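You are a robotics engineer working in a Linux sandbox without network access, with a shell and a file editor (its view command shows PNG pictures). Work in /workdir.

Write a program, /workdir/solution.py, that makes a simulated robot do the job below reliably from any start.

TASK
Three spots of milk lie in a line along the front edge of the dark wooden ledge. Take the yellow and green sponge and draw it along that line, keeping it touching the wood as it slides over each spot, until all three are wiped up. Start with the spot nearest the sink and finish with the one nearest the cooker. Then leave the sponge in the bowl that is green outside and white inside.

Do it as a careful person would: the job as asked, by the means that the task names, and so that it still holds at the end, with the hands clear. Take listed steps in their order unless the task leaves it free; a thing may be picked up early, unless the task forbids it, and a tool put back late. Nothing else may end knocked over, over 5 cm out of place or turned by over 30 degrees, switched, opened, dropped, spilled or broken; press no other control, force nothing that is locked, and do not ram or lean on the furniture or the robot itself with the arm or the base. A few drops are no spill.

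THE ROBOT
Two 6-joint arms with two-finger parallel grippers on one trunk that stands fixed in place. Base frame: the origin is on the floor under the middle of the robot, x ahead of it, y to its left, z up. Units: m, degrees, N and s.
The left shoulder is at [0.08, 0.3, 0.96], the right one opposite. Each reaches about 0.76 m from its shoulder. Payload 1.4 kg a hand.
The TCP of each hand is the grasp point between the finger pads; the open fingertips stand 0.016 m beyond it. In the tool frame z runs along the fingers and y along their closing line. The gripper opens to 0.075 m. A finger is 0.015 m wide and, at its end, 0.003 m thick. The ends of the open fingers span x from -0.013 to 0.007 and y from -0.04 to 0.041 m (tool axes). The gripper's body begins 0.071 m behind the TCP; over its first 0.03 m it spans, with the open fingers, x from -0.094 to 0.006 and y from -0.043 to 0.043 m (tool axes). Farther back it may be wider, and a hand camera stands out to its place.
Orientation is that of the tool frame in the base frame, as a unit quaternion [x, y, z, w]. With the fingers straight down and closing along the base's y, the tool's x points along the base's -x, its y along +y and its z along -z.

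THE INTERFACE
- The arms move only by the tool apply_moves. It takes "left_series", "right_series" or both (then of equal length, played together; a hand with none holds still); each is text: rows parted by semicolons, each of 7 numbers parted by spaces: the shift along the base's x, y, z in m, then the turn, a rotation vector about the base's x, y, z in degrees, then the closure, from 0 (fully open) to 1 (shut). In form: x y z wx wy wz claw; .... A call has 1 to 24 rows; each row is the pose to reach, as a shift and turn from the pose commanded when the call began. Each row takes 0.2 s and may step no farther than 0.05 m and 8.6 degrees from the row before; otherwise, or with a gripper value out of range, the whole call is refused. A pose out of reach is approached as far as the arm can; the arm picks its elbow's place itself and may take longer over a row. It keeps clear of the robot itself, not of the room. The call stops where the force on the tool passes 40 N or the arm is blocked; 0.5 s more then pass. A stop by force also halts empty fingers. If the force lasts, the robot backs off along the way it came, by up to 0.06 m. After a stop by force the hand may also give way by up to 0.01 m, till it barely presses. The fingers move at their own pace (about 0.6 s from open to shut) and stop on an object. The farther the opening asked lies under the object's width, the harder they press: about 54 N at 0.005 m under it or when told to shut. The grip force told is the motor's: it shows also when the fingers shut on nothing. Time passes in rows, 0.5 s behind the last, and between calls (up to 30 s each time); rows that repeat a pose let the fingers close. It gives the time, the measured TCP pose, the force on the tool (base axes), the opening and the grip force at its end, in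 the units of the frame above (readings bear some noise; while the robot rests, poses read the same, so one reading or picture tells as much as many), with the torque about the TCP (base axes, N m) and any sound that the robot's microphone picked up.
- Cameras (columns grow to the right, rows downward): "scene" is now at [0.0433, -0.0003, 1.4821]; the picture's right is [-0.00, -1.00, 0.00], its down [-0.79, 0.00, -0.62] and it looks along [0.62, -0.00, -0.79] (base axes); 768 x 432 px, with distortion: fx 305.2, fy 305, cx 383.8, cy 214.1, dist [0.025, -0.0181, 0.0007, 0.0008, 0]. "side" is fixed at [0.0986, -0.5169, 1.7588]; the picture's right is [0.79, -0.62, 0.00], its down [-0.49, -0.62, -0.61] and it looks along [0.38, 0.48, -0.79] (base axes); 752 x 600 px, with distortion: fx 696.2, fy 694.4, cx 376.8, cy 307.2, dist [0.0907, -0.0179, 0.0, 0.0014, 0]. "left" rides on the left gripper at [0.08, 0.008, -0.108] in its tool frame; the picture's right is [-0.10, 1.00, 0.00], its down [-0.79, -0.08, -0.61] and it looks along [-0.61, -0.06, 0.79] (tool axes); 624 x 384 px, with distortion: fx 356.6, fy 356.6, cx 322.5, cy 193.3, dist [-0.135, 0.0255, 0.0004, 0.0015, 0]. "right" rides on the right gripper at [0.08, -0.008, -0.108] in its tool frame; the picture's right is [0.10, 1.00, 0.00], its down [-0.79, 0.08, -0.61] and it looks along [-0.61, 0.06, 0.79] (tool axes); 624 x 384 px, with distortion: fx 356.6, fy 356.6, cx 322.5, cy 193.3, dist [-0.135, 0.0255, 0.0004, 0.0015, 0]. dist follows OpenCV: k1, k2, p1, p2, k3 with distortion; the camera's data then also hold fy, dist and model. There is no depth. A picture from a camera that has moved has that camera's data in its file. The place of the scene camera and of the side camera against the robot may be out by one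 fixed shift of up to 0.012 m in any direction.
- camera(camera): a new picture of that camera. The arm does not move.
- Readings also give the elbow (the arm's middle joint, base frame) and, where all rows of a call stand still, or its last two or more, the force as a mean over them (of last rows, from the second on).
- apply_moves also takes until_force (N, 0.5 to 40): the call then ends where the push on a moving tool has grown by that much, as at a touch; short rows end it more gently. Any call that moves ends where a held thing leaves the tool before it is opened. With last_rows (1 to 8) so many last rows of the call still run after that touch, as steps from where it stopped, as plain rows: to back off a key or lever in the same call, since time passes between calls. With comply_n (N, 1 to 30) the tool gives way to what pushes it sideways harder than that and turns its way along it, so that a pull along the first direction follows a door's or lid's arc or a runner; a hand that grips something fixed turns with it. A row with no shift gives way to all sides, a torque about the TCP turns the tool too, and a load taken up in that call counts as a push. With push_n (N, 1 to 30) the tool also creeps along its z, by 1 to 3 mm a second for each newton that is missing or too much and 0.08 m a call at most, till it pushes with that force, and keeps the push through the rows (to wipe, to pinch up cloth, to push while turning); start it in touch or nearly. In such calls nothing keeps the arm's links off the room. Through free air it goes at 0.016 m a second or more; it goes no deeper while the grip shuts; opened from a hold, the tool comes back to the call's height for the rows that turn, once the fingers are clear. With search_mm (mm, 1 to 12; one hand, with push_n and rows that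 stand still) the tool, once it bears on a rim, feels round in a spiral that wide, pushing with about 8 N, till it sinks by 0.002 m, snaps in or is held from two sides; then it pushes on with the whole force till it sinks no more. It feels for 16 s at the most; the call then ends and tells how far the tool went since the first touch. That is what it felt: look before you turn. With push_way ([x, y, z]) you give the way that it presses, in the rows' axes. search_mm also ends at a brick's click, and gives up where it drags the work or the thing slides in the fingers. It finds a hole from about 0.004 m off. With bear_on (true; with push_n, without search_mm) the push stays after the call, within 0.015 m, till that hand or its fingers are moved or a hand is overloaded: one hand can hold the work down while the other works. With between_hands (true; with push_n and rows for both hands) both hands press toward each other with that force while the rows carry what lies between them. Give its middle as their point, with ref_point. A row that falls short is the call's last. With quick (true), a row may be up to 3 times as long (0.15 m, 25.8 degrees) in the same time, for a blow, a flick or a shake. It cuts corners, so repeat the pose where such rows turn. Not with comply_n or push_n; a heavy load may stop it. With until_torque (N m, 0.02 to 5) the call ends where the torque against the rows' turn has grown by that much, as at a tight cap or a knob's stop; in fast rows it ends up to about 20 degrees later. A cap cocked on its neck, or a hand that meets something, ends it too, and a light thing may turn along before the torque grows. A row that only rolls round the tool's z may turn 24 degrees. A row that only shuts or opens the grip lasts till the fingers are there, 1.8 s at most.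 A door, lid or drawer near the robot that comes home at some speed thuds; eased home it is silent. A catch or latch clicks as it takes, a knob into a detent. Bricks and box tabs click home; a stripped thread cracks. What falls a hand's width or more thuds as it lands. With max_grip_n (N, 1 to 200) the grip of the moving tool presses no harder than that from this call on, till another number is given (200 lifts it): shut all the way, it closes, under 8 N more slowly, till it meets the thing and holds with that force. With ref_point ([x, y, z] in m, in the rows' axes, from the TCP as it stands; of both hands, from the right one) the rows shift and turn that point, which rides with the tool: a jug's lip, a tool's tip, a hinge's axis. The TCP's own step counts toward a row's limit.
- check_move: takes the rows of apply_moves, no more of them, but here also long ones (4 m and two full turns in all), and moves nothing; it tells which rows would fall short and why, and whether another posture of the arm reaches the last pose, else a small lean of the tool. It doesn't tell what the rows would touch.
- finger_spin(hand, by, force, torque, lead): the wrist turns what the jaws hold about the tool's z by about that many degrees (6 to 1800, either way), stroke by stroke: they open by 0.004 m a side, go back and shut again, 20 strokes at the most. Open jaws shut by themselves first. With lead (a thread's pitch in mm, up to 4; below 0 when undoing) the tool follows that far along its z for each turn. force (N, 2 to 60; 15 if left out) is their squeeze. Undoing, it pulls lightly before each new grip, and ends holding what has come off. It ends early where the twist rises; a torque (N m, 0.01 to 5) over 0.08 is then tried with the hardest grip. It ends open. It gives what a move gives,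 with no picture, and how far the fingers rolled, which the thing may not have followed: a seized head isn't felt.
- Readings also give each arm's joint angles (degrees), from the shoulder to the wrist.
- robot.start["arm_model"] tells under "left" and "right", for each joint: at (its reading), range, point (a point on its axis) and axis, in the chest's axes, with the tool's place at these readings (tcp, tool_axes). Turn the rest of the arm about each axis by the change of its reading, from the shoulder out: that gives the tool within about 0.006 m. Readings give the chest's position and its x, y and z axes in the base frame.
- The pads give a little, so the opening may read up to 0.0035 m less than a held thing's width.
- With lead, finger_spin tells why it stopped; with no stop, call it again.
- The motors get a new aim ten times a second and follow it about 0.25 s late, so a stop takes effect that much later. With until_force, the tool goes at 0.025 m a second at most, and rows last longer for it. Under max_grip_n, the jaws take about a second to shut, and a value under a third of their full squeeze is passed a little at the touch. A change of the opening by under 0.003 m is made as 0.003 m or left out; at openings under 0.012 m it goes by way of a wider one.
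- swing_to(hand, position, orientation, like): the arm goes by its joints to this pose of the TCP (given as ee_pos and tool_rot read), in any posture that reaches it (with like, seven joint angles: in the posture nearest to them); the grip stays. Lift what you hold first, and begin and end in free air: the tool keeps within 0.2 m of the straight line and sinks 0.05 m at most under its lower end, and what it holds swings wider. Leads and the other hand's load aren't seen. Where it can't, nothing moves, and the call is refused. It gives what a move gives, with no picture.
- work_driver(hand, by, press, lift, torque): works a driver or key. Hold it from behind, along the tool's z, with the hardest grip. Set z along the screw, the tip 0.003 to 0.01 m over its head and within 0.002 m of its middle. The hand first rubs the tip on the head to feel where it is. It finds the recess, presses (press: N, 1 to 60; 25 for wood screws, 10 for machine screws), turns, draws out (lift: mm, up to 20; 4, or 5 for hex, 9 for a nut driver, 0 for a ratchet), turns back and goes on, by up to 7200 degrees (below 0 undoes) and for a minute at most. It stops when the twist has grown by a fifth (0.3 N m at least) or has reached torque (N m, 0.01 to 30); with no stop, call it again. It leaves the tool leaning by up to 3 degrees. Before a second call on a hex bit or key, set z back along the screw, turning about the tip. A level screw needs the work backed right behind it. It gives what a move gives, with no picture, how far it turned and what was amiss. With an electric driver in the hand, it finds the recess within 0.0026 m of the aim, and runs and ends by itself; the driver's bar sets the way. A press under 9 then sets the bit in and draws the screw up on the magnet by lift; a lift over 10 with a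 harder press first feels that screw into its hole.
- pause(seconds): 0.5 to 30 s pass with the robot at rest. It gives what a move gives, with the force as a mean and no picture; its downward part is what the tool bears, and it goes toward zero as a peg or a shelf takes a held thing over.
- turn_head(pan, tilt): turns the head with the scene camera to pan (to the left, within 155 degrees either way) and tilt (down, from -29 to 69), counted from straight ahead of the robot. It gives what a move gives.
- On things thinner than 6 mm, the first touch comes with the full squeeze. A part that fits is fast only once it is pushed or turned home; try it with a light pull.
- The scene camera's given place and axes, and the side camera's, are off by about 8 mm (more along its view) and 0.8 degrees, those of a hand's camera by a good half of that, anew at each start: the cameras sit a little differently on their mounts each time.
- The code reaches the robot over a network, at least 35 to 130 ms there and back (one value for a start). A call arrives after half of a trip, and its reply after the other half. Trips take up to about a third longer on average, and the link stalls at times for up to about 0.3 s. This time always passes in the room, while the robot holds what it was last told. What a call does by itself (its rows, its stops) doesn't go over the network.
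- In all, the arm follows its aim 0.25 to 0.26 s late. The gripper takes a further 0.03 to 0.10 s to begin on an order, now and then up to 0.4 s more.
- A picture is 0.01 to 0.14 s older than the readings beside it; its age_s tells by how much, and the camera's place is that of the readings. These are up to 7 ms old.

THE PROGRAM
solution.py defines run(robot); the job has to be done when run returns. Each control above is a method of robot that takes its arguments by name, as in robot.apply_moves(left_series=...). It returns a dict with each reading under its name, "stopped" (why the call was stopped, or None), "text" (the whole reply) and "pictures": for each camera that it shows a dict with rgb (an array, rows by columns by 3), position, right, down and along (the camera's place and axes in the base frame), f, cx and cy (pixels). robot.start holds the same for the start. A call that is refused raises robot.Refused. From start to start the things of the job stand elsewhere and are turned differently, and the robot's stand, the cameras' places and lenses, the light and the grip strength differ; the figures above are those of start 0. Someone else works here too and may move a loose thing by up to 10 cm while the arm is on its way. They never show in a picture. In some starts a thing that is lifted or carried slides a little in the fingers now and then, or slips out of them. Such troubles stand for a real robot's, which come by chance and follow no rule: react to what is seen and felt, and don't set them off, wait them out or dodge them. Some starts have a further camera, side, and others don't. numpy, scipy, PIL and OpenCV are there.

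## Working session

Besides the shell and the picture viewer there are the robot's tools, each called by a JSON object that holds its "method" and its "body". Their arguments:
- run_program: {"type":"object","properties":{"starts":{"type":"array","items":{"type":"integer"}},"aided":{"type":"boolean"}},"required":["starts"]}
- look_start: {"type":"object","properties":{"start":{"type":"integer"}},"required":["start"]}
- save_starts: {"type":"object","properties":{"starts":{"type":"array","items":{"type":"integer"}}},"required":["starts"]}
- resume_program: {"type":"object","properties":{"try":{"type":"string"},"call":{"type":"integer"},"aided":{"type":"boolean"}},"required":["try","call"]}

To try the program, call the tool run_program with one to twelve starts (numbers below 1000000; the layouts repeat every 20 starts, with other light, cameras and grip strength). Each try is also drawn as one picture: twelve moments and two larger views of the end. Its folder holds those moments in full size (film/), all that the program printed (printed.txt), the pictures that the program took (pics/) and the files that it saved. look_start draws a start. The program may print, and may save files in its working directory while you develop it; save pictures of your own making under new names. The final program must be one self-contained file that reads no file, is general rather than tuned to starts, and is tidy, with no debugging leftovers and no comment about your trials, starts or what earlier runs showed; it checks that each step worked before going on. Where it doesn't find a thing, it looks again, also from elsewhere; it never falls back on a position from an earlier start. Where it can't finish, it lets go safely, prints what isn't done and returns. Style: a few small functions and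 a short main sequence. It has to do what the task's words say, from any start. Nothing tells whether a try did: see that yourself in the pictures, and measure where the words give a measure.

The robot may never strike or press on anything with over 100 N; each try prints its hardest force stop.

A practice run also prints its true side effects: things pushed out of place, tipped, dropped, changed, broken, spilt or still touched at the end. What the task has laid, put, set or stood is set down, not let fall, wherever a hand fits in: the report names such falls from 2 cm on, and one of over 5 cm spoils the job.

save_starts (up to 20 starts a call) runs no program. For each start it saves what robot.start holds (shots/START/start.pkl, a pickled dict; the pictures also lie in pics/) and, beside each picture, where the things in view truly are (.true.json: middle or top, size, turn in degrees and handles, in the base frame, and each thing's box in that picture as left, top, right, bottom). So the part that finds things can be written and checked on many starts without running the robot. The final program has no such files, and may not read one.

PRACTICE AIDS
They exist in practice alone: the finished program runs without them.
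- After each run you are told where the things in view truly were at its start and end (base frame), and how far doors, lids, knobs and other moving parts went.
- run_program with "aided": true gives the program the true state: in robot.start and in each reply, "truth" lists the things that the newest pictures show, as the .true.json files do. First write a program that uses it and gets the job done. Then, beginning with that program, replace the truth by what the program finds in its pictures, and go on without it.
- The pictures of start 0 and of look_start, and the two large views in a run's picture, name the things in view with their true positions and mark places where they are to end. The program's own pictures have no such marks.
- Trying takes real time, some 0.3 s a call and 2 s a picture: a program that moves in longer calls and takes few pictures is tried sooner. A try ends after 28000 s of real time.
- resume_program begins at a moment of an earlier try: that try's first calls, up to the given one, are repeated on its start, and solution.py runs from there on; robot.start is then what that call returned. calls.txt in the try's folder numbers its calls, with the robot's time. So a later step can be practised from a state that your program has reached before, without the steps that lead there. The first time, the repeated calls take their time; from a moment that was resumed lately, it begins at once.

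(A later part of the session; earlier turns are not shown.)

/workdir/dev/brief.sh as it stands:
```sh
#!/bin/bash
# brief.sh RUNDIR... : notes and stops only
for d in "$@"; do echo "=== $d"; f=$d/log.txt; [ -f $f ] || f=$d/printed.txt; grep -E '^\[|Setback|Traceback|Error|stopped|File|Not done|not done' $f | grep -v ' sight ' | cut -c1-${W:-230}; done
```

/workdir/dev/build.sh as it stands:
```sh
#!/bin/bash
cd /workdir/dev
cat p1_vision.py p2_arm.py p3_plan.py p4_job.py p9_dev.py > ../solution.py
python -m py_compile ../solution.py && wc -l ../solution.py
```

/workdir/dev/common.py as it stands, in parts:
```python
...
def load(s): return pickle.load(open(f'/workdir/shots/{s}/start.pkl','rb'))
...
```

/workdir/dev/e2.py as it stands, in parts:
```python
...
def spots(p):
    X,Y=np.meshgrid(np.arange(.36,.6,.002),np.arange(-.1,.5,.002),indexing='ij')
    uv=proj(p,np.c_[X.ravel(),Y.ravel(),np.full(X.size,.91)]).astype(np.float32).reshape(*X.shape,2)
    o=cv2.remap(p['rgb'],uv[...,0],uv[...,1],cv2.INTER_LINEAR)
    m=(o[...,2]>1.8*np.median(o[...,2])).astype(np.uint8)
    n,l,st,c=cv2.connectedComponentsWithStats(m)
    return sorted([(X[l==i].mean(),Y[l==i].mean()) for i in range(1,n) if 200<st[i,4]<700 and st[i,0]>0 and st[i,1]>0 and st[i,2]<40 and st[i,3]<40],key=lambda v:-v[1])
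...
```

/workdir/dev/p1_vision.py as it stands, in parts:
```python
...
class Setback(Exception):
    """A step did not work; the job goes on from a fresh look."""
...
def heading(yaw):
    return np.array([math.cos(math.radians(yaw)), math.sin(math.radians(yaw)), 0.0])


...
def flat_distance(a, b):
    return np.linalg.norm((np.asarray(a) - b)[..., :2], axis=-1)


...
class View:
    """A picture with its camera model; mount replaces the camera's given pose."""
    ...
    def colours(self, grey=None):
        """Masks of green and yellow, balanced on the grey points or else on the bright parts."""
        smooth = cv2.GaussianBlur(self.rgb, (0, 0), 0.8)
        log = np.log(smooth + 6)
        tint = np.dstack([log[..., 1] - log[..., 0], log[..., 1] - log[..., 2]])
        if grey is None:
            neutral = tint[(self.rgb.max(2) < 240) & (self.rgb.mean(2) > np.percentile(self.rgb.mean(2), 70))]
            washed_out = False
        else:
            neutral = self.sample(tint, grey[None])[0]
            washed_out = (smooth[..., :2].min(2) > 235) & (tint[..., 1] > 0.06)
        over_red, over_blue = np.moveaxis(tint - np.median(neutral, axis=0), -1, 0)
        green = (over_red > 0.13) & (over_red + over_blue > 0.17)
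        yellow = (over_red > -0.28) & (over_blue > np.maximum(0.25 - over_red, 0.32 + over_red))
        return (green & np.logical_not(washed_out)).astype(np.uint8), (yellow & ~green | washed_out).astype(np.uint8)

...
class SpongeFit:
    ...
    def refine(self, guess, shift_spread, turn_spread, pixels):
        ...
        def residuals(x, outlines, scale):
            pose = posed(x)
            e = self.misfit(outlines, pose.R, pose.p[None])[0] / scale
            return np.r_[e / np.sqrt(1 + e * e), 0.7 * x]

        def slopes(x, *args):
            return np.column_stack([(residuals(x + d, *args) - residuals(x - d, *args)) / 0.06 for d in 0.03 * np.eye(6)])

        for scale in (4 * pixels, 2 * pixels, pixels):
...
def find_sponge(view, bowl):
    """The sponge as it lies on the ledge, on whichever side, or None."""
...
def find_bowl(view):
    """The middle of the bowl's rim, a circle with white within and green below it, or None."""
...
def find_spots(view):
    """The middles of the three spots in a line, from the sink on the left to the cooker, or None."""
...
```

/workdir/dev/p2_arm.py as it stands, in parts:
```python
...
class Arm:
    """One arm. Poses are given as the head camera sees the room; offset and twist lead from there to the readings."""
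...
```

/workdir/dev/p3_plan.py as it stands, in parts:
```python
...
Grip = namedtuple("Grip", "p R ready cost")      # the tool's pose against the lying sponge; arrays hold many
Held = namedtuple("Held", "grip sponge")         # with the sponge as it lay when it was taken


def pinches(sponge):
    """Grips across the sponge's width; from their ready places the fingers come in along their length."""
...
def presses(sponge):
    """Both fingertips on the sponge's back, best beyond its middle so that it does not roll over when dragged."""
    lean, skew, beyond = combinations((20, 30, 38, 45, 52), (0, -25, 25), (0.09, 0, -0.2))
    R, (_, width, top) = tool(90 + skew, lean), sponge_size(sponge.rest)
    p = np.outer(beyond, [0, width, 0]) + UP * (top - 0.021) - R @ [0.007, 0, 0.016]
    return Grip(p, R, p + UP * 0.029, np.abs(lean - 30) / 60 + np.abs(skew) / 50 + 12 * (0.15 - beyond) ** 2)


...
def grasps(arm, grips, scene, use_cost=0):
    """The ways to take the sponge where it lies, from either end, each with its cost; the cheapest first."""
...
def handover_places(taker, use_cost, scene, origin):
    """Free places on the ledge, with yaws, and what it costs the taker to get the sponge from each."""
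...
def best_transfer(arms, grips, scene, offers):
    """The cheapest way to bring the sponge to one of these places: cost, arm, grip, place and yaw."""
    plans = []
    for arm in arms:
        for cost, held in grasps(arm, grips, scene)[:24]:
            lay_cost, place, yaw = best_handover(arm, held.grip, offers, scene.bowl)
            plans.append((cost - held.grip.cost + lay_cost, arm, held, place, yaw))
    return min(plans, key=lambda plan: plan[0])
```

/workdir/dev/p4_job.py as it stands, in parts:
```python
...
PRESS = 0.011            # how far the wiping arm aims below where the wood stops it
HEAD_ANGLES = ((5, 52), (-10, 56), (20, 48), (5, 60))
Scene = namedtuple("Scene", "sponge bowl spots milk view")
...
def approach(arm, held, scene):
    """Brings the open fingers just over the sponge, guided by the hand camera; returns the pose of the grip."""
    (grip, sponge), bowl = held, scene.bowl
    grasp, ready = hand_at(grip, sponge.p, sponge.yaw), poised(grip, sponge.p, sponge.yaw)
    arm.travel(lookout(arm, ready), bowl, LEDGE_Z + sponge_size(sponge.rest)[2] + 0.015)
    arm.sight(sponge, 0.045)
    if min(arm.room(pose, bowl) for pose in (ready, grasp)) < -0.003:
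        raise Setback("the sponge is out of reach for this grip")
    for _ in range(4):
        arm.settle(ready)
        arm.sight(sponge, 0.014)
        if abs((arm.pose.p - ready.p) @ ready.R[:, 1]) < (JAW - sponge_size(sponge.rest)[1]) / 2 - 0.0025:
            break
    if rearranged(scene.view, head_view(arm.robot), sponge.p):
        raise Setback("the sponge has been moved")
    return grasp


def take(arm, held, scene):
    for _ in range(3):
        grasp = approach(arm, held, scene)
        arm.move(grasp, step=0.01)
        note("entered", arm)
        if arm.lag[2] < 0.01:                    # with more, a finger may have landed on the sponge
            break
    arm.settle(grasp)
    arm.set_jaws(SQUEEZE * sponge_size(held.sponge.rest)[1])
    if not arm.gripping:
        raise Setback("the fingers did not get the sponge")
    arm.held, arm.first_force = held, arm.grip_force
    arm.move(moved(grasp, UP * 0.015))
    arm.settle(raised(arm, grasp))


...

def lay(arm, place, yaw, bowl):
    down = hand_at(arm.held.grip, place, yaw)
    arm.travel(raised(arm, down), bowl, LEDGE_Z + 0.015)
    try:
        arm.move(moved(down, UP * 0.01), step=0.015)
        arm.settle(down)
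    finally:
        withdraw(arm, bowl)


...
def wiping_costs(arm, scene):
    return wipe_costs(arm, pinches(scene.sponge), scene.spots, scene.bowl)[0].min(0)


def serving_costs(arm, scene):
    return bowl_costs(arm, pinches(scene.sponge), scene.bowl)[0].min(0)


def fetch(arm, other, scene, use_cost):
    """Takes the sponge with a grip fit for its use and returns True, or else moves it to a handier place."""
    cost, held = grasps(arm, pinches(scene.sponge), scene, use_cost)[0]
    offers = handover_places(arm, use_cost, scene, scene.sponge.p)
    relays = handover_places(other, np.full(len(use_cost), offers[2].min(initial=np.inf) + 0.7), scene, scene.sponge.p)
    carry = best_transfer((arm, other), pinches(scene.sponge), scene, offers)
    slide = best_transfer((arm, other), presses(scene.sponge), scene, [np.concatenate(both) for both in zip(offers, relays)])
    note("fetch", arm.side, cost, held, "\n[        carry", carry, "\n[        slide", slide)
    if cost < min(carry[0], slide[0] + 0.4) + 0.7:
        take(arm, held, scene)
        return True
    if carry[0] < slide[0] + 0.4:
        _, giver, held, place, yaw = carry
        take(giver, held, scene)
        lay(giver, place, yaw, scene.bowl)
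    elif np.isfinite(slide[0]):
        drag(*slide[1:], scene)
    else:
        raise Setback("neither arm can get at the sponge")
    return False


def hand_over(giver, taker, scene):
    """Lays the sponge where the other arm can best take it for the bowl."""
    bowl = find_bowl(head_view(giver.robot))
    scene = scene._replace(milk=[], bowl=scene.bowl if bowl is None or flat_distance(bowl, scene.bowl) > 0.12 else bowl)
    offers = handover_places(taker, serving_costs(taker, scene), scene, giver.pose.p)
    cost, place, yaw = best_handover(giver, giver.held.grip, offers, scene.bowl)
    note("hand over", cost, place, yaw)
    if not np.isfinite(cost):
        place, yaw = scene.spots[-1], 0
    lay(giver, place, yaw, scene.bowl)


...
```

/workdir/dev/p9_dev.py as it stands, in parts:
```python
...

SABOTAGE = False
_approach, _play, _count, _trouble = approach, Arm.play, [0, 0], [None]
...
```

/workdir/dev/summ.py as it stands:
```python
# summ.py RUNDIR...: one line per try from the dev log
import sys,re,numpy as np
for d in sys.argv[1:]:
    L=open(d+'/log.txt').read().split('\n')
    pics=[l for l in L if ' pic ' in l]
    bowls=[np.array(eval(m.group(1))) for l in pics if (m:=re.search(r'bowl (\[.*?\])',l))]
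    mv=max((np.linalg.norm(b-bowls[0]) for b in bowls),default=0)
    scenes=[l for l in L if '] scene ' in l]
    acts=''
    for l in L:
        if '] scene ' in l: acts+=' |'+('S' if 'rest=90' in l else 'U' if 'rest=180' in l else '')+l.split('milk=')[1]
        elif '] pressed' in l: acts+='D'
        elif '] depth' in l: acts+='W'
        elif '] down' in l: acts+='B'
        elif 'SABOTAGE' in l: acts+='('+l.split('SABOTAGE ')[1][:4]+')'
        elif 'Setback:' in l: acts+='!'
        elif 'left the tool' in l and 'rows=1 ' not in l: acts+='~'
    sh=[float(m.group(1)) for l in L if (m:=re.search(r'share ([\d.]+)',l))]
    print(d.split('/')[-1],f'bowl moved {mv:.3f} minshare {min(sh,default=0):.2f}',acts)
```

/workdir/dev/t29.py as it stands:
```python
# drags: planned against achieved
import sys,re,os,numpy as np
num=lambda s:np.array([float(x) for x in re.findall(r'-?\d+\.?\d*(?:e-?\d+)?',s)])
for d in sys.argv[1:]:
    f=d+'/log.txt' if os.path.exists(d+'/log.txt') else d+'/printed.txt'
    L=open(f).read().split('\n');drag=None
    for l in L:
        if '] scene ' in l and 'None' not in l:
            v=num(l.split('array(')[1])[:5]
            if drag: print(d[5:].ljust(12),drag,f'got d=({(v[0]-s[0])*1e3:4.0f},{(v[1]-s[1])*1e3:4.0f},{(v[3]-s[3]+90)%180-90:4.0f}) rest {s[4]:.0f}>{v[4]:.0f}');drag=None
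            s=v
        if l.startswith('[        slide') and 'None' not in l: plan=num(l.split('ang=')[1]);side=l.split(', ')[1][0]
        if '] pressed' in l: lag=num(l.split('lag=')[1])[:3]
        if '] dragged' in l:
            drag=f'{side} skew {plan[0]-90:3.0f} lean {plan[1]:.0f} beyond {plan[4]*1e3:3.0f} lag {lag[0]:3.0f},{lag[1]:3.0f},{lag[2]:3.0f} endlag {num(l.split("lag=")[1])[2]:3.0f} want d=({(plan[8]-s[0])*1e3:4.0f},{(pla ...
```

```bash
cd /workdir/dev; sed -i 's/raise Setback("the sponge has been moved")/raise Setback("something has been moved, at or near the sponge")/' p4_job.py; cat common.py | head -20; cat > t34.py <<'E'
# planner feasibility when the bowl or the sponge is moved by 6-10 cm
import sys,types
exec(open('p1_vision.py').read()+open('p2_arm.py').read()+open('p3_plan.py').read()+open('p4_job.py').read())
from common import load,truth
from multiprocessing import Pool
def note(*a):pass
class Did(Exception):pass
def take(arm,held,scene): raise Did('take',arm,held)
def drag(arm,held,place,yaw,scene): raise Did('drag',arm,held,place,yaw)
def one(s):
    st=load(s);robot=types.SimpleNamespace(start=st);L,R=Arm(robot,'left'),Arm(robot,'right');v=View(st['pictures']['scene'])
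    bowl=find_bowl(v);sp=find_sponge(v,bowl);spots=find_spots(v);out=[];rng=np.random.default_rng(s)
    if spots is None or sp is None: return [(s,'unseen')]
    xl=spots[:,0].mean();out.append((s,'base',round(xl,2),round(spots[-1,1],2),bowl[:2].round(2).tolist(),sp.p[:2].round(2).tolist()))
    for k in range(40):
        d=heading(rng.uniform(0,360))*rng.uniform(.06,.1);b,p=(bowl+d,sp) if k%2 else (bowl,sp._replace(p=sp.p+d,yaw=sp.yaw+rng.uniform(-20,20)))
        if not(xl-.05<b[0]<xl+.16 and xl-.07<p.p[0]<xl+.16) or flat_distance(b,p.p)<.13 or flat_distance(spots,b).min()<.12 or flat_distance(spots,p.p).min()<.08: continue
        sc=Scene(p,b,spots,list(spots),v);w=wiping_costs(L,sc);sv=serving_costs(R,sc);why=''
        if not np.isfinite(w).any(): why+='wipe '
        if not np.isfinite(sv).any(): why+='serve '
        if not why:
            try: fetch(L,R,sc,w)
            except Did: pass
            except Setback: why+='fetch '
            if not np.isfinite(handover_places(R,sv,sc._replace(milk=[]),spots[-1])[2]).any(): why+='handover'
        out.append((s,'bowl' if k%2 else 'sponge',why,b[:2].round(2).tolist(),p.p[:2].round(2).tolist(),round(p.yaw)))
    return out
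O=[o for x in Pool(2).map(one,range(20)) for o in x]
print([o for o in O if o[1]=='unseen']);print('gap last spot - bowl y',sorted(round(float(o[3]-o[4][1]),2) for o in O if o[1]=='base'))
for k in ('bowl','sponge'):
    A=[o for o in O if o[1]==k];B=[o for o in A if o[2]];print(k,len(A),len(B))
    for o in B[:22]: print('  ',o)
E
time python t34.py
```

```text
import pickle,json,numpy as np,cv2
from scipy.spatial.transform import Rotation as Rot
def load(s): return pickle.load(open(f'/workdir/shots/{s}/start.pkl','rb'))
def truth(s,cam='scene'):
    t={}
    for c in ('left','right','side','scene'):
        try:
            for th in json.load(open(f'/workdir/shots/{s}/pics/000_{c}.true.json'))['things']: t[th['name']]=th
        except FileNotFoundError: pass
    return t
def K(p): return np.array([[p['f'],0,p['cx']],[0,p.get('fy',p['f']),p['cy']],[0,0,1.]])
def axes(p): return np.array([p['right'],p['down'],p['along']],float)
def proj(p,P):
    P=np.asarray(P,float).reshape(-1,3)
    c=(P-p['position'])@axes(p).T
    uv,_=cv2.projectPoints(c,np.zeros(3),np.zeros(3),K(p),np.asarray(p['dist'],float))
    return uv.reshape(-1,2)
def back(p,uv,z):
    n=cv2.undistortPoints(np.asarray(uv,float).reshape(-1,1,2),K(p),np.asarray(p['dist'],float)).reshape(-1,2)
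    d=np.c_[n,np.ones(len(n))]@axes(p)
[(15, 'unseen')]
gap last spot - bowl y [0.22, 0.25, 0.27, 0.28, 0.28, 0.29, 0.29, 0.29, 0.29, 0.3, 0.3, 0.3, 0.31, 0.31, 0.32, 0.32, 0.32, 0.34, 0.34]
bowl 269 4
   (3, 'bowl', 'wipe ', [0.42, -0.06], [0.53, 0.04], 91)
   (3, 'bowl', 'wipe ', [0.43, -0.06], [0.53, 0.04], 91)
   (16, 'bowl', 'fetch ', [0.61, -0.21], [0.48, -0.14], 18)
   (16, 'bowl', 'fetch ', [0.63, -0.19], [0.48, -0.14], 18)
sponge 192 1
   (5, 'sponge', 'fetch ', [0.51, -0.21], [0.58, -0.09], 182)
real	6m3.424s
user	10m31.455s
sys	0m37.676s
```

```bash
cd /workdir/dev; sed -i 's/^SABOTAGE = False/SABOTAGE = True/' p9_dev.py; ./build.sh
```

```text
1089 ../solution.py
```

{"method": "run_program", "body": {"starts": [71,78,72,74,75,76,77,80,81,82,85,86], "aided": true}}

```text
start 71: the program ran to its end; ended at 146 s after 106 calls; force stops 0; side effects: none; picture: runs/017_start71/film.png
truly, at the start (base frame, m): sponge middle [0.539, -0.12, 0.926]; cereal bowl middle [0.548, -0.305, 0.944], turned 158.0 degrees; spinach leaf middle [0.746, 0.272, 0.918], turned -69.0 degrees; seasoning jar middle [0.693, 0.088, 0.973], turned -20.0 degrees
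truly, at the end (base frame, m): sponge middle [0.549, -0.306, 0.95]; cereal bowl middle [0.548, -0.305, 0.944], turned 158.0 degrees
truly, parts that move: salt canister spout turns from 0 (shut) to 60 (open) degrees: -0 at the start, -0 to -0 on the way, -0 at the end; seasoning jar flip lid turns from 0 (shut) to 150 (open) degrees: -0 at the start, -0 to -0 on the way, -0 at the end

start 78: the program ran to its end; ended at 139 s after 108 calls; force stops 0; side effects: none; picture: runs/017_start78/film.png
truly, at the start (base frame, m): sponge middle [0.51, -0.151, 0.926]; cereal bowl middle [0.678, -0.261, 0.944], turned 82.0 degrees
truly, at the end (base frame, m): sponge middle [0.686, -0.265, 0.952]; cereal bowl middle [0.678, -0.263, 0.944], turned 80.0 degrees
truly, parts that move: salt canister spout turns from 0 (shut) to 60 (open) degrees: -0 at the start, -0 to -0 on the way, -0 at the end; seasoning jar flip lid turns from 0 (shut) to 150 (open) degrees: -0 at the start, -0 to -0 on the way, -0 at the end

start 72: the program ran to its end; ended at 161 s after 128 calls; force stops 0; side effects: none; picture: runs/017_start72/film.png
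truly, at the start (base frame, m): sponge middle [0.576, -0.088, 0.926]; cereal bowl middle [0.582, -0.279, 0.944], turned -4.0 degrees; seasoning jar middle [0.693, 0.138, 0.973], turned -20.0 degrees; spinach leaf middle [0.746, 0.322, 0.918], turned -69.0 degrees; seasoning jar flip lid middle [0.693, 0.138, 1.04], turned to -0.0 degrees (shut 0.0, open 150.0)
truly, at the end (base frame, m): sponge middle [0.579, -0.282, 0.951]; cereal bowl middle [0.582, -0.279, 0.944], turned -4.0 degrees
truly, parts that move: seasoning jar flip lid turns from 0 (shut) to 150 (open) degrees: -0 at the start, -0 to -0 on the way, -0 at the end; salt canister spout turns from 0 (shut) to 60 (open) degrees: -0 at the start, -0 to -0 on the way, -0 at the end; egg carton lid turns from 0 (shut) to 165 (open) degrees: 6.9 at the start, 6.9 to 6.9 on the way, 6.9 at the end

start 74: the program ran to its end; ended at 111 s after 88 calls; force stops 0; side effects: none; picture: runs/017_start74/film.png
truly, at the start (base frame, m): sponge middle [0.476, -0.049, 0.926]; cereal bowl middle [0.52, -0.22, 0.944], turned -124.0 degrees; seasoning jar middle [0.693, 0.138, 0.973], turned -20.0 degrees; spinach leaf middle [0.746, 0.322, 0.918], turned -69.0 degrees; seasoning jar flip lid middle [0.693, 0.138, 1.04], turned to -0.0 degrees (shut 0.0, open 150.0)
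truly, at the end (base frame, m): sponge middle [0.52, -0.222, 0.95]; cereal bowl middle [0.52, -0.22, 0.944], turned -124.0 degrees
truly, parts that move: seasoning jar flip lid turns from 0 (shut) to 150 (open) degrees: -0 at the start, -0 to -0 on the way, -0 at the end; salt canister spout turns from 0 (shut) to 60 (open) degrees: -0 at the start, -0 to -0 on the way, -0 at the end

start 75: the program ran to its end; ended at 203 s after 153 calls; force stops 0; side effects: none; picture: runs/017_start75/film.png
truly, at the start (base frame, m): sponge middle [0.517, 0.015, 0.926]; cereal bowl middle [0.59, -0.181, 0.944], turned 86.0 degrees; seasoning jar middle [0.693, 0.238, 0.973], turned -20.0 degrees; seasoning jar flip lid middle [0.693, 0.238, 1.04], turned to -0.0 degrees (shut 0.0, open 150.0); spinach leaf middle [0.722, -0.417, 0.979], turned 10.0 degrees
truly, at the end (base frame, m): sponge middle [0.59, -0.181, 0.95]; cereal bowl middle [0.59, -0.181, 0.944], turned 86.0 degrees; spinach leaf middle [0.722, -0.417, 0.979], turned 10.0 degrees; spinach leaf middle [0.729, -0.43, 0.98], turned -169.0 degrees; spinach leaf middle [0.73, -0.462, 0.974], turned -140.0 degrees
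truly, parts that move: seasoning jar flip lid turns from 0 (shut) to 150 (open) degrees: -0 at the start, -0 to -0 on the way, -0 at the end; salt canister spout turns from 0 (shut) to 60 (open) degrees: -0 at the start, -0 to -0 on the way, -0 at the end
Setback: the sponge is out of reach for this grip
Setback: the bowl cannot be served with this grip

start 76: the program ran to its end; ended at 159 s after 126 calls; force stops 0; side effects: none; picture: runs/017_start76/film.png
truly, at the start (base frame, m): sponge middle [0.486, -0.133, 0.926]; cereal bowl middle [0.665, -0.276, 0.944], turned -81.0 degrees; spinach leaf middle [0.796, 0.272, 0.918], turned -69.0 degrees; seasoning jar middle [0.743, 0.088, 0.973], turned -20.0 degrees; seasoning jar flip lid middle [0.743, 0.088, 1.04], turned to -0.0 degrees (shut 0.0, open 150.0)
truly, at the end (base frame, m): sponge middle [0.67, -0.281, 0.951]; cereal bowl middle [0.664, -0.278, 0.944], turned -82.0 degrees
truly, parts that move: seasoning jar flip lid turns from 0 (shut) to 150 (open) degrees: -0 at the start, -0 to -0 on the way, -0 at the end; salt canister spout turns from 0 (shut) to 60 (open) degrees: -0 at the start, -0 to -0 on the way, -0 at the end; egg carton lid turns from 0 (shut) to 165 (open) degrees: 6.9 at the start, 6.9 to 6.9 on the way, 6.9 at the end

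start 77: the program ran to its end; ended at 107 s after 85 calls; force stops 0; side effects: none; picture: runs/017_start77/film.png
truly, at the start (base frame, m): sponge middle [0.439, -0.096, 0.926]; cereal bowl middle [0.456, -0.24, 0.944], turned 71.0 degrees; spinach leaf middle [0.722, -0.517, 0.979], turned 10.0 degrees; spinach leaf middle [0.741, -0.514, 0.948], turned 135.0 degrees; spinach leaf middle [0.729, -0.53, 0.98], turned -169.0 degrees; spinach leaf middle [0.739, -0.49, 0.971], turned -47.0 degrees; spinach leaf middle [0.741, -0.518, 0.954], turned 171.0 degrees; spinach leaf middle [0.75, -0.473, 0.964], turned 161.0 degrees; spinach leaf middle [0.736, -0.51, 0.968], turned -41.0 degrees; spinach leaf middle [0.743, -0.479, 0.977], turned -42.0 degrees; spinach leaf middle [0.735, -0.546, 0.968], turned 174.0 degrees; spinach leaf middle [0.73, -0.562, 0.974], turned -140.0 degrees; spinach leaf middle [0.758, -0.474, 0.969], turned -26.0 degrees; spinach leaf middle [0.768, -0.467, 0.955], turned 122.0 degrees; spinach leaf middle [0.767, -0.458, 0.973], turned 107.0 degrees; spinach leaf middle [0.768, -0.465, 0.975], turned 104.0 degrees
truly, at the end (base frame, m): sponge middle [0.458, -0.243, 0.951]; cereal bowl middle [0.456, -0.24, 0.944], turned 71.0 degrees
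truly, parts that move: salt canister spout turns from 0 (shut) to 60 (open) degrees: -0 at the start, -0 to -0 on the way, -0 at the end; seasoning jar flip lid turns from 0 (shut) to 150 (open) degrees: -0 at the start, -0 to -0 on the way, -0 at the end

start 80: the program ran to its end; ended at 147 s after 110 calls; force stops 0; side effects: none; picture: runs/017_start80/film.png
truly, at the start (base frame, m): sponge middle [0.447, -0.117, 0.926]; cereal bowl middle [0.54, -0.319, 0.944], turned 118.0 degrees; spinach leaf middle [0.746, 0.272, 0.918], turned -69.0 degrees; seasoning jar middle [0.693, 0.088, 0.973], turned -20.0 degrees
truly, at the end (base frame, m): sponge middle [0.54, -0.321, 0.95]; cereal bowl middle [0.54, -0.319, 0.944], turned 118.0 degrees
truly, parts that move: salt canister spout turns from 0 (shut) to 60 (open) degrees: -0 at the start, -0 to -0 on the way, -0 at the end; seasoning jar flip lid turns from 0 (shut) to 150 (open) degrees: -0 at the start, -0 to -0 on the way, -0 at the end

start 81: the program ran to its end; ended at 148 s after 118 calls; force stops 0; side effects: none; picture: runs/017_start81/film.png
truly, at the start (base frame, m): sponge middle [0.559, -0.03, 0.926]; cereal bowl middle [0.51, -0.236, 0.944], turned -1.0 degrees; seasoning jar middle [0.693, 0.188, 0.973], turned -20.0 degrees; seasoning jar flip lid middle [0.693, 0.188, 1.04], turned to -0.0 degrees (shut 0.0, open 150.0)
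truly, at the end (base frame, m): sponge middle [0.508, -0.235, 0.95]; cereal bowl middle [0.51, -0.236, 0.944], turned -1.0 degrees
truly, parts that move: seasoning jar flip lid turns from 0 (shut) to 150 (open) degrees: -0 at the start, -0 to -0 on the way, -0 at the end; salt canister spout turns from 0 (shut) to 60 (open) degrees: -0 at the start, -0 to -0 on the way, -0 at the end

start 82: the program ran to its end; ended at 115 s after 90 calls; force stops 0; side effects: none; picture: runs/017_start82/film.png
truly, at the start (base frame, m): sponge middle [0.441, -0.038, 0.926]; cereal bowl middle [0.497, -0.203, 0.944], turned 104.0 degrees; seasoning jar middle [0.693, 0.188, 0.973], turned -20.0 degrees; seasoning jar flip lid middle [0.693, 0.188, 1.04], turned to -0.0 degrees (shut 0.0, open 150.0); spinach leaf middle [0.746, 0.372, 0.918], turned -69.0 degrees
truly, at the end (base frame, m): sponge middle [0.497, -0.202, 0.95]; cereal bowl middle [0.497, -0.203, 0.944], turned 104.0 degrees
truly, parts that move: seasoning jar flip lid turns from 0 (shut) to 150 (open) degrees: -0 at the start, -0 to -0 on the way, -0 at the end; salt canister spout turns from 0 (shut) to 60 (open) degrees: -0 at the start, -0 to -0 on the way, -0 at the end

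start 85: the program ran to its end; ended at 120 s after 91 calls; force stops 0; side effects: none; picture: runs/017_start85/film.png
truly, at the start (base frame, m): sponge middle [0.503, -0.057, 0.926]; cereal bowl middle [0.52, -0.212, 0.944], turned 11.0 degrees; seasoning jar middle [0.693, 0.138, 0.973], turned -20.0 degrees; spinach leaf middle [0.746, 0.322, 0.918], turned -69.0 degrees; seasoning jar flip lid middle [0.693, 0.138, 1.04], turned to -0.0 degrees (shut 0.0, open 150.0)
truly, at the end (base frame, m): sponge middle [0.519, -0.215, 0.951]; cereal bowl middle [0.52, -0.212, 0.944], turned 11.0 degrees
truly, parts that move: seasoning jar flip lid turns from 0 (shut) to 150 (open) degrees: -0 at the start, -0 to -0 on the way, -0 at the end; salt canister spout turns from 0 (shut) to 60 (open) degrees: -0 at the start, -0 to -0 on the way, -0 at the end

start 86: the program ran to its end; ended at 190 s after 145 calls; force stops 0; side effects: none; picture: runs/017_start86/film.png
truly, at the start (base frame, m): sponge middle [0.5, -0.06, 0.926]; cereal bowl middle [0.462, -0.235, 0.944], turned 171.0 degrees; spinach leaf middle [0.722, -0.517, 0.979], turned 10.0 degrees; spinach leaf middle [0.739, -0.49, 0.971], turned -47.0 degrees; spinach leaf middle [0.729, -0.53, 0.98], turned -169.0 degrees; spinach leaf middle [0.743, -0.479, 0.977], turned -42.0 degrees; spinach leaf middle [0.73, -0.562, 0.974], turned -140.0 degrees; spinach leaf middle [0.768, -0.465, 0.975], turned 104.0 degrees; spinach leaf middle [0.779, -0.514, 0.971], turned -22.0 degrees; spinach leaf middle [0.754, -0.59, 0.972], turned -126.0 degrees; frying pan middle [0.724, -0.547, 0.979], turned -78.0 degrees; seasoning jar middle [0.693, 0.138,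 0.973], turned -20.0 degrees; spinach leaf middle [0.762, -0.586, 0.973], turned -133.0 degrees; spinach leaf middle [0.786, -0.532, 0.98], turned -57.0 degrees; spinach leaf middle [0.807, -0.453, 0.973], turned 84.0 degrees; spinach leaf middle [0.786, -0.547, 0.982], turned 121.0 degrees
truly, at the end (base frame, m): sponge middle [0.462, -0.238, 0.951]; cereal bowl middle [0.462, -0.235, 0.944], turned 171.0 degrees
truly, parts that move: salt canister spout turns from 0 (shut) to 60 (open) degrees: -0 at the start, -0 to -0 on the way, -0 at the end; seasoning jar flip lid turns from 0 (shut) to 150 (open) degrees: -0 at the start, -0 to -0 on the way, -0 at the end
Setback: the sponge does not lie where it was seen
```

```bash
cd /workdir; python dev/summ.py runs/017_* | cut -c1-220; grep -h "SABOTAGE plan" runs/017_*/log.txt | cut -c23- | tr '\n' ' '; echo; python dev/t29.py runs/017_*; W=190 dev/brief.sh runs/017_start75 runs/017_start86 | grep -v -e stroke -e align -e carry -e slide -e lane -e entered | sed 's/spots=.*milk/milk/'
```

```text
017_start71 bowl moved 0.000 minshare 0.90 (plan) |3D |3(roll)W~ |0B |0
017_start72 bowl moved 0.000 minshare 0.96 (plan) |3(roll) |3W |0B |0
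017_start74 bowl moved 0.000 minshare 0.96 (plan) |3(roll)W |0B |0
017_start75 bowl moved 0.000 minshare 0.97 (plan) |3! |3 |3W |0(slip)! |0B |0
017_start76 bowl moved 0.002 minshare 0.96 (plan) |3(roll) |3W |0B |0
017_start77 bowl moved 0.000 minshare 0.96 (plan) |3(roll)W |0B |0
017_start78 bowl moved 0.002 minshare 0.86 (plan) |3D |3(roll)W |0B |0
017_start80 bowl moved 0.000 minshare 0.97 (plan) |3 |3(slip)W |0B |0
017_start81 bowl moved 0.000 minshare 0.76 (plan) |3D |3W(slip)~ |0B |0
017_start82 bowl moved 0.000 minshare 0.99 (plan) |3(slip)W |0B |0
017_start85 bowl moved 0.000 minshare 0.96 (plan) |3(slip)W |0B |0
017_start86 bowl moved 0.000 minshare 0.98 (plan) |3(roll) |3W |0! |0B |0
 (roll, 1)  (roll, 1)  (roll, 1)  (slip, 41)  (roll, 1)  (roll, 1)  (roll, 1)  (slip, 20)  (slip, 25)  (slip, 12)  (slip, 14)  (roll, 1) 
017_start71  r skew   0 lean 30 beyond   4 lag  10,  3, 18 endlag  20 want d=( -38,  13,  29) got d=( -21,   4,  29) rest 0>0
017_start78  r skew   0 lean 30 beyond   4 lag   9,  4, 16 endlag  19 want d=(  -6,  77,  18) got d=(  -6,  51,  17) rest 0>0
017_start81  r skew   0 lean 45 beyond  -0 lag   4,  2, 15 endlag  14 want d=( -86,  -7,  47) got d=( -85, -19,  38) rest 0>0
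=== runs/017_start75
[   0.0] SABOTAGE plan (slip, 41)
[  10.4] scene sponge=Sponge(p=array([0.5004, 0.0146, 0.91  ]), yaw=26.37004321234681, rest=0) bowl=[ 0.581 -0.182  0.978] milk=3
[  10.4] fetch left 0.792 Held(ang=[-0. 38. -5.] p=[-0.004   0.      0.0258] yaw=26 rest=0) 
[  17.4] Setback: the sponge is out of reach for this grip
[  24.8] scene sponge=Sponge(p=array([0.5001, 0.0149, 0.91  ]), yaw=26.873434636279676, rest=0) bowl=[ 0.578 -0.181  0.978] milk=3
[  24.8] fetch left 2.373 Held(ang=[-0. 45. -5.] p=[-0.004   0.      0.0252] yaw=27 rest=0) 
[  58.7] scene sponge=Sponge(p=array([0.4462, 0.023 , 0.91  ]), yaw=-4.857303044188339, rest=0) bowl=[ 0.581 -0.182  0.978] milk=3
[  58.7] fetch left 0.033 Held(ang=[-0. 30.  0.] p=[-0.004   0.      0.0244] yaw=-5 rest=0) 
[  93.0] depth left pose=[0.4553 0.4894 0.9307] ang=[ 0.4 31.   1.1] lag=[ 2.3  7.4 12.4] F=[2.9, 2.6, 6.2] w=0.0342 gf=10.3 0
[ 110.5] hand over 1.042 [0.4297 0.1    0.91  ] 20.000
[ 124.9] scene sponge=Sponge(p=array([0.4242, 0.0927, 0.91  ]), yaw=16.23257250223796, rest=0) bowl=[ 0.58  -0.181  0.978] milk=0
[ 124.9] fetch right 0.990 Held(ang=[-0. 38.  0.] p=[-0.004   0.      0.0239] yaw=16 rest=0) 
[ 144.6] SABOTAGE slip right pose=[0.4231 0.0941 0.9373] ang=[16.3 38.8  0.4] lag=[0.4 1.1 6.1] F=[-0.9, -0.9, 2.4] w=0.0346 gf=10.2
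[ 150.2] Setback: the bowl cannot be served with this grip
[ 162.2] scene sponge=Sponge(p=array([0.4249, 0.094 , 0.91  ]), yaw=14.078299045646181, rest=0) bowl=[ 0.581 -0.182  0.978] milk=0
[ 162.2] fetch right 1.038 Held(ang=[-0. 38.  0.] p=[-0.004   0.      0.0239] yaw=14 rest=0) 
[ 190.3] bowl over [ 0.578 -0.181  0.978] [ 0.581 -0.182  0.978] [12.7301  5.    ] 0.884
[ 196.4] down right pose=[ 0.5764 -0.1822  0.9572] ang=[12.9 43.  -0. ] lag=[ 2.8 -0.2 -2.4] F=[8.7, 2.2, 2.8] w=0.0339 gf=9.7
[ 203.3] scene sponge=None bowl=[ 0.575 -0.18   0.978] milk=0
=== runs/017_start86
[   0.0] SABOTAGE plan (roll, 1)
[  10.2] scene sponge=Sponge(p=array([ 0.4904, -0.0534,  0.91  ]), yaw=24.828097570612634, rest=0) bowl=[ 0.456 -0.226  0.978] milk=3
[  10.2] fetch left 3.937 Held(ang=[-0. 45. -5.] p=[-0.004   0.      0.0252] yaw=25 rest=0) 
[  18.2] SABOTAGE roll
         #31 r rows=1 t=36.9 p=[0.5066, -0.0629, 0.9331] ang=[16.5 28.6  0.4] F=[-0.6, -0.7, 0.4] w=0.0339 gf=10.1 stopped in row 1 (right hand): the held thing left the tool; the commanded 
[  57.5] scene sponge=Sponge(p=array([ 0.4674, -0.0586,  0.91  ]), yaw=152.42932916991887, rest=0) bowl=[ 0.456 -0.226  0.978] milk=3
[  57.5] fetch left 0.033 Held(ang=[-0. 30.  0.] p=[-0.004   0.      0.0244] yaw=-28 rest=0) 
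         #59 l rows=1 t=74.1 p=[0.4794, -0.068, 0.9341] ang=[-27.1  28.3  -2.8] F=[-0.8, 0.2, 0.6] w=0.0349 gf=9.3 stopped in row 1 (left hand): the held thing left the tool; the commanded p
[  93.6] depth left pose=[0.4784 0.3938 0.9322] ang=[-19.8  31.   -0. ] lag=[ 2.7 -1.6 13.9] F=[3.3, 0.3, 7.8] w=0.0339 gf=11.5 -20
[ 113.9] hand over 0.390 [ 0.4463 -0.      0.91  ] 10.000
[ 129.9] scene sponge=Sponge(p=array([ 0.4432, -0.0033,  0.91  ]), yaw=5.982052793095787, rest=0) bowl=[ 0.456 -0.226  0.978] milk=0
[ 129.9] fetch right 0.303 Held(ang=[-0. 24.  0.] p=[-0.004   0.      0.0245] yaw=6 rest=0) 
[ 145.0] Setback: the sponge does not lie where it was seen
[ 151.7] scene sponge=Sponge(p=array([ 0.4392, -0.0058,  0.91  ]), yaw=14.031977802258128, rest=0) bowl=[ 0.456 -0.227  0.978] milk=0
[ 151.7] fetch right 0.294 Held(ang=[-0. 24.  0.] p=[-0.004   0.      0.0245] yaw=14 rest=0) 
         #128 r rows=1 t=167.9 p=[0.4502, -0.0155, 0.9288] ang=[18.  21.8  0.3] F=[-0.6, 0.3, 1.1] w=0.033 gf=12.1 stopped in row 1 (right hand): the held thing left the tool; the commanded 
[ 175.8] bowl over [ 0.454 -0.229  0.978] [ 0.456 -0.227  0.978] [10.4283  0.    ] 0.227
[ 182.8] down right pose=[ 0.4516 -0.2304  0.9587] ang=[10.4 23.3 -0.3] lag=[ 1.5 -0.7 -1.8] F=[3.9, 1.4, 0.8] w=0.0326 gf=11.6
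[ 189.3] scene sponge=None bowl=[ 0.452 -0.226  0.978] milk=0
```

```bash
cd /workdir; awk '/129.9\] fetch/{f=1} f{print; n++} n>24{exit}' runs/017_start86/log.txt | grep -v -e carry -e slide| cut -c1-235; for d in runs/017_*; do echo $d $(grep entered $d/log.txt | sed 's/.*lag=\[\(.*\)\] F.*/\1/' | awk '{printf "%s ",$3}') ; done
```

```text
[ 129.9] fetch right 0.303 Held(ang=[-0. 24.  0.] p=[-0.004   0.      0.0245] yaw=6 rest=0) 
         #104 r rows=14 t=136.7 p=[0.4123, -0.0294, 0.9943] ang=[-2.5 21.8 -0.4] F=[-5.6, -5.8, -2.9] w=0.0749 gf=0.1  
         #105 pic 22 right sponge [0.449, -0.01, 0.926] yaw 8 top 0.942 bowl [0.462, -0.235, 0.944]
[ 136.7] sight offset [14.1 -9.1 -5.3] twist [ 0.2 -4.  -5.6] share 0.993 right pose=[ 0.3982 -0.0203  0.9996] ang=[-8.1 25.7  0.1] lag=[-1.1 -2.3  5. ] F=[-5.6, -5.8, -2.9] w=0.0749 gf=0.1
         #106 r rows=3 t=138.4 p=[0.4368, -0.0163, 0.9682] ang=[11.1 20.3 -0.3] F=[-8.3, -5.9, -3.8] w=0.0749 gf=0.0  
         #107 r rows=2 t=139.5 p=[0.4397, -0.0138, 0.9653] ang=[11.2 20.6 -0.2] F=[-4.0, -2.0, -0.1] w=0.0749 gf=0.0  
         #108 r rows=2 t=140.5 p=[0.4411, -0.0128, 0.964] ang=[11.1 21.   0. ] F=[1.1, 1.0, 1.5] w=0.0749 gf=0.0  
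         #109 r rows=2 t=141.6 p=[0.4373, -0.0154, 0.954] ang=[11.1 19.8 -0.7] F=[2.8, 3.9, 2.1] w=0.0749 gf=0.1  
         #110 pic 23 right sponge [0.449, -0.01, 0.926] yaw 8 top 0.942 bowl [0.462, -0.235, 0.944]
[ 141.6] sight offset [13.3 -9.1 -4.4] twist [-0.2 -3.4 -5.7] share 1.000 right pose=[ 0.424  -0.0063  0.9584] ang=[ 5.3 23.2 -1.3] lag=[ 1.4 -1.  -2.5] F=[2.8, 3.9, 2.1] w=0.0749 gf=0.1
         #111 pic 24 scene sponge [0.449, -0.01, 0.926] yaw 8 top 0.942 bowl [0.462, -0.235, 0.944]
         #112 r rows=4 t=143.7 p=[0.452, -0.0121, 0.9403] ang=[11.4 22.   0.1] F=[0.5, 0.4, 2.6] w=0.0749 gf=0.0  
[ 143.7] entered right pose=[ 0.4387 -0.003   0.9447] ang=[ 5.6 25.3 -0.6] lag=[-0.5  0.7 10.3] F=[0.5, 0.4, 2.6] w=0.0749 gf=0.0
         #113 r rows=3 t=145.0 p=[0.4132, -0.0274, 0.9862] ang=[11.7 20.9  0.1] F=[2.3, 0.9, -0.4] w=0.0749 gf=0.1  
         #114 pic 25 right sponge [0.446, -0.013, 0.926] yaw 14 top 0.942 bowl [0.462, -0.235, 0.944]
[ 145.0] sight offset [0. 0. 0.] twist [0. 0. 0.] share 0.993 right pose=[ 0.4132 -0.0274  0.9862] ang=[11.7 20.9  0.1] lag=[ 3.5 -1.5 -2.8] F=[2.3, 0.9, -0.4] w=0.0749 gf=0.1
[ 145.0] Setback: the sponge does not lie where it was seen
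         #115 r rows=6 t=147.2 p=[0.378, -0.0474, 1.0501] ang=[11.5 21.  -0.4] F=[6.3, 4.0, 4.0] w=0.0749 gf=0.1  
         #116 r rows=13 t=150.5 p=[0.2685, -0.4015, 1.0221] ang=[-10.3  20.8  -0.8] F=[-0.9, 2.7, 0.9] w=0.0749 gf=0.0  
         #118 pic 26 scene sponge [0.446, -0.013, 0.926] yaw 14 top 0.942 bowl [0.462, -0.235, 0.944]
[ 151.7] scene sponge=Sponge(p=array([ 0.4392, -0.0058,  0.91  ]), yaw=14.031977802258128, rest=0) bowl=[ 0.456 -0.227  0.978] spots=[[0.478, 0.301], [0.477, 0.18], [0.474, 0.057]] milk=0
[ 151.7] fetch right 0.294 Held(ang=[-0. 24.  0.] p=[-0.004   0.      0.0245] yaw=14 rest=0) 
runs/017_start71 5.6 6.2
runs/017_start72 13.6 3.3 4.1 7.6
runs/017_start74 8.7 8.3
runs/017_start75 6.3 7.2 3.1 2.9
runs/017_start76 12.6 6.2 2.8 5.4
runs/017_start77 8.3 7.3
runs/017_start78 3.9 5.2
runs/017_start80 6.7 2.7 7.3
runs/017_start81 3.1 0.1
runs/017_start82 8.6 5.1
runs/017_start85 4.8 9.4
runs/017_start86 13.6 7.9 6.9 10.3 9.
```

```bash
cd /workdir/dev; sed -i 's/^SABOTAGE = True/SABOTAGE = False/' p9_dev.py; python - <<'E'
s=open('p4_job.py').read()
a=s.index("def fetch(");b=s.index("def hand_over(")
s=s[:a]+'''def fetch(arm, other, scene, use_cost):
    """Takes the sponge with a grip fit for its use and returns True, or else moves it to a handier place."""
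    sponge = scene.sponge
    cost, held = grasps(arm, pinches(sponge), scene, use_cost)[0]
    offers = handover_places(arm, use_cost, scene, sponge.p)
    later = np.full(len(use_cost), offers[2].min(initial=np.inf) + EXTRA_STEP_COST)
    relays = handover_places(other, later, scene, sponge.p)
    carry = best_transfer((arm, other), pinches(sponge), scene, offers)
    pull = best_transfer((arm, other), presses(sponge), scene, [np.concatenate(both) for both in zip(offers, relays)])
    note("fetch", arm.side, cost, held, "\\n[        carry", tuple(carry), "\\n[        slide", tuple(pull))
    if cost < min(carry.cost, pull.cost + DRAG_COST) + EXTRA_STEP_COST:
        take(arm, held, scene)
        return True
    if carry.cost < pull.cost + DRAG_COST:
        take(carry.arm, carry.held, scene)
        lay(carry.arm, carry.place, carry.yaw, scene.bowl)
    elif np.isfinite(pull.cost):
        drag(pull.arm, pull.held, pull.place, pull.yaw, scene)
    else:
        raise Setback("neither arm can get at the sponge")
    return False


'''+s[b:]
s=s.replace('''HEAD_ANGLES = (''','''EXTRA_STEP_COST, DRAG_COST = 0.7, 0.4
HEAD_ANGLES = (''')
s=s.replace('''def take(arm, held, scene):
''','''def take(arm, held, scene):
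    """Pinches the sponge and lifts it."""
''')
s=s.replace('''def lay(arm, place, yaw, bowl):
''','''def lay(arm, place, yaw, bowl):
    """Sets the held sponge down on the ledge and parks the arm."""
''')
open('p4_job.py','w').write(s)
s=open('p3_plan.py').read()
s=s.replace('''Held = namedtuple("Held", "grip sponge")         # with the sponge as it lay when it was taken
''','''Held = namedtuple("Held", "grip sponge")         # with the sponge as it lay when it was taken
Transfer = namedtuple("Transfer", "cost arm held place yaw")
''')
s=s.replace('''"""The cheapest way to bring the sponge to one of these places: cost, arm, grip, place and yaw."""''','''"""The cheapest way to bring the sponge to one of these places."""''')
s=s.replace("plans.append((cost - held.grip.cost + lay_cost, arm, held, place, yaw))","plans.append(Transfer(cost - held.grip.cost + lay_cost, arm, held, place, yaw))").replace("return min(plans, key=lambda plan: plan[0])","return min(plans, key=lambda plan: plan.cost)")
open('p3_plan.py','w').write(s)
s=open('p1_vision.py').read()
s=s.replace('''        """Masks of green and yellow, balanced on the grey points or else on the bright parts."""''','''        """Masks of green and yellow; a hand camera is balanced on grey points, the head's on the bright parts."""''')
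s=s.replace("            washed_out = False\n","            washed_out = np.False_\n").replace("(green & np.logical_not(washed_out))","(green & ~washed_out)")
open('p1_vision.py','w').write(s)
E
cat > final.sh <<'E'
#!/bin/bash
cd /workdir/dev
cat p1_vision.py p2_arm.py p3_plan.py p4_job.py | grep -v '^ *note(' > ../solution.py
python -m py_compile ../solution.py && wc -l ../solution.py
awk 'length>120{print FILENAME": "FNR" long "length}' ../solution.py
grep -n -i -E 'note|sabot|truth|pickle|open\(|debug|trial|start [0-9]' ../solution.py
python -m pyflakes ../solution.py 2>&1 | head
E
chmod +x final.sh; ./final.sh
```

```text
950 ../solution.py
../solution.py: 271 long 122
python3.13: No module named pyflakes
```

```bash
cd /workdir/dev; python - <<'E'
s=open('p1_vision.py').read()
s=s.replace('''            return np.column_stack([(residuals(x + d, *args) - residuals(x - d, *args)) / 0.06 for d in 0.03 * np.eye(6)])
''','''            steps = 0.03 * np.eye(6)
            return np.column_stack([(residuals(x + d, *args) - residuals(x - d, *args)) / 0.06 for d in steps])
''')
open('p1_vision.py','w').write(s)
E
./final.sh 2>&1 | grep -v pyflakes; python - <<'E'
import ast,collections
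src=open('/workdir/solution.py').read();t=ast.parse(src)
names=collections.Counter(n.id for n in ast.walk(t) if isinstance(n,ast.Name) and isinstance(n.ctx,ast.Load));attrs=collections.Counter(n.attr for n in ast.walk(t) if isinstance(n,ast.Attribute))
for n in ast.walk(t):
    if isinstance(n,ast.FunctionDef) and not names[n.name] and not attrs[n.name] and not n.name.startswith('__'): print('unused',n.name)
for n in t.body:
    if isinstance(n,ast.Assign):
        for x in ast.walk(n.targets[0]):
            if isinstance(x,ast.Name) and not names[x.id]: print('unused const',x.id)
print(max((n.end_lineno-n.lineno,n.name) for n in ast.walk(t) if isinstance(n,ast.FunctionDef)))
E
cp ../solution.py old/final_a.py
```

```text
951 ../solution.py
unused run
(21, 'run')
```

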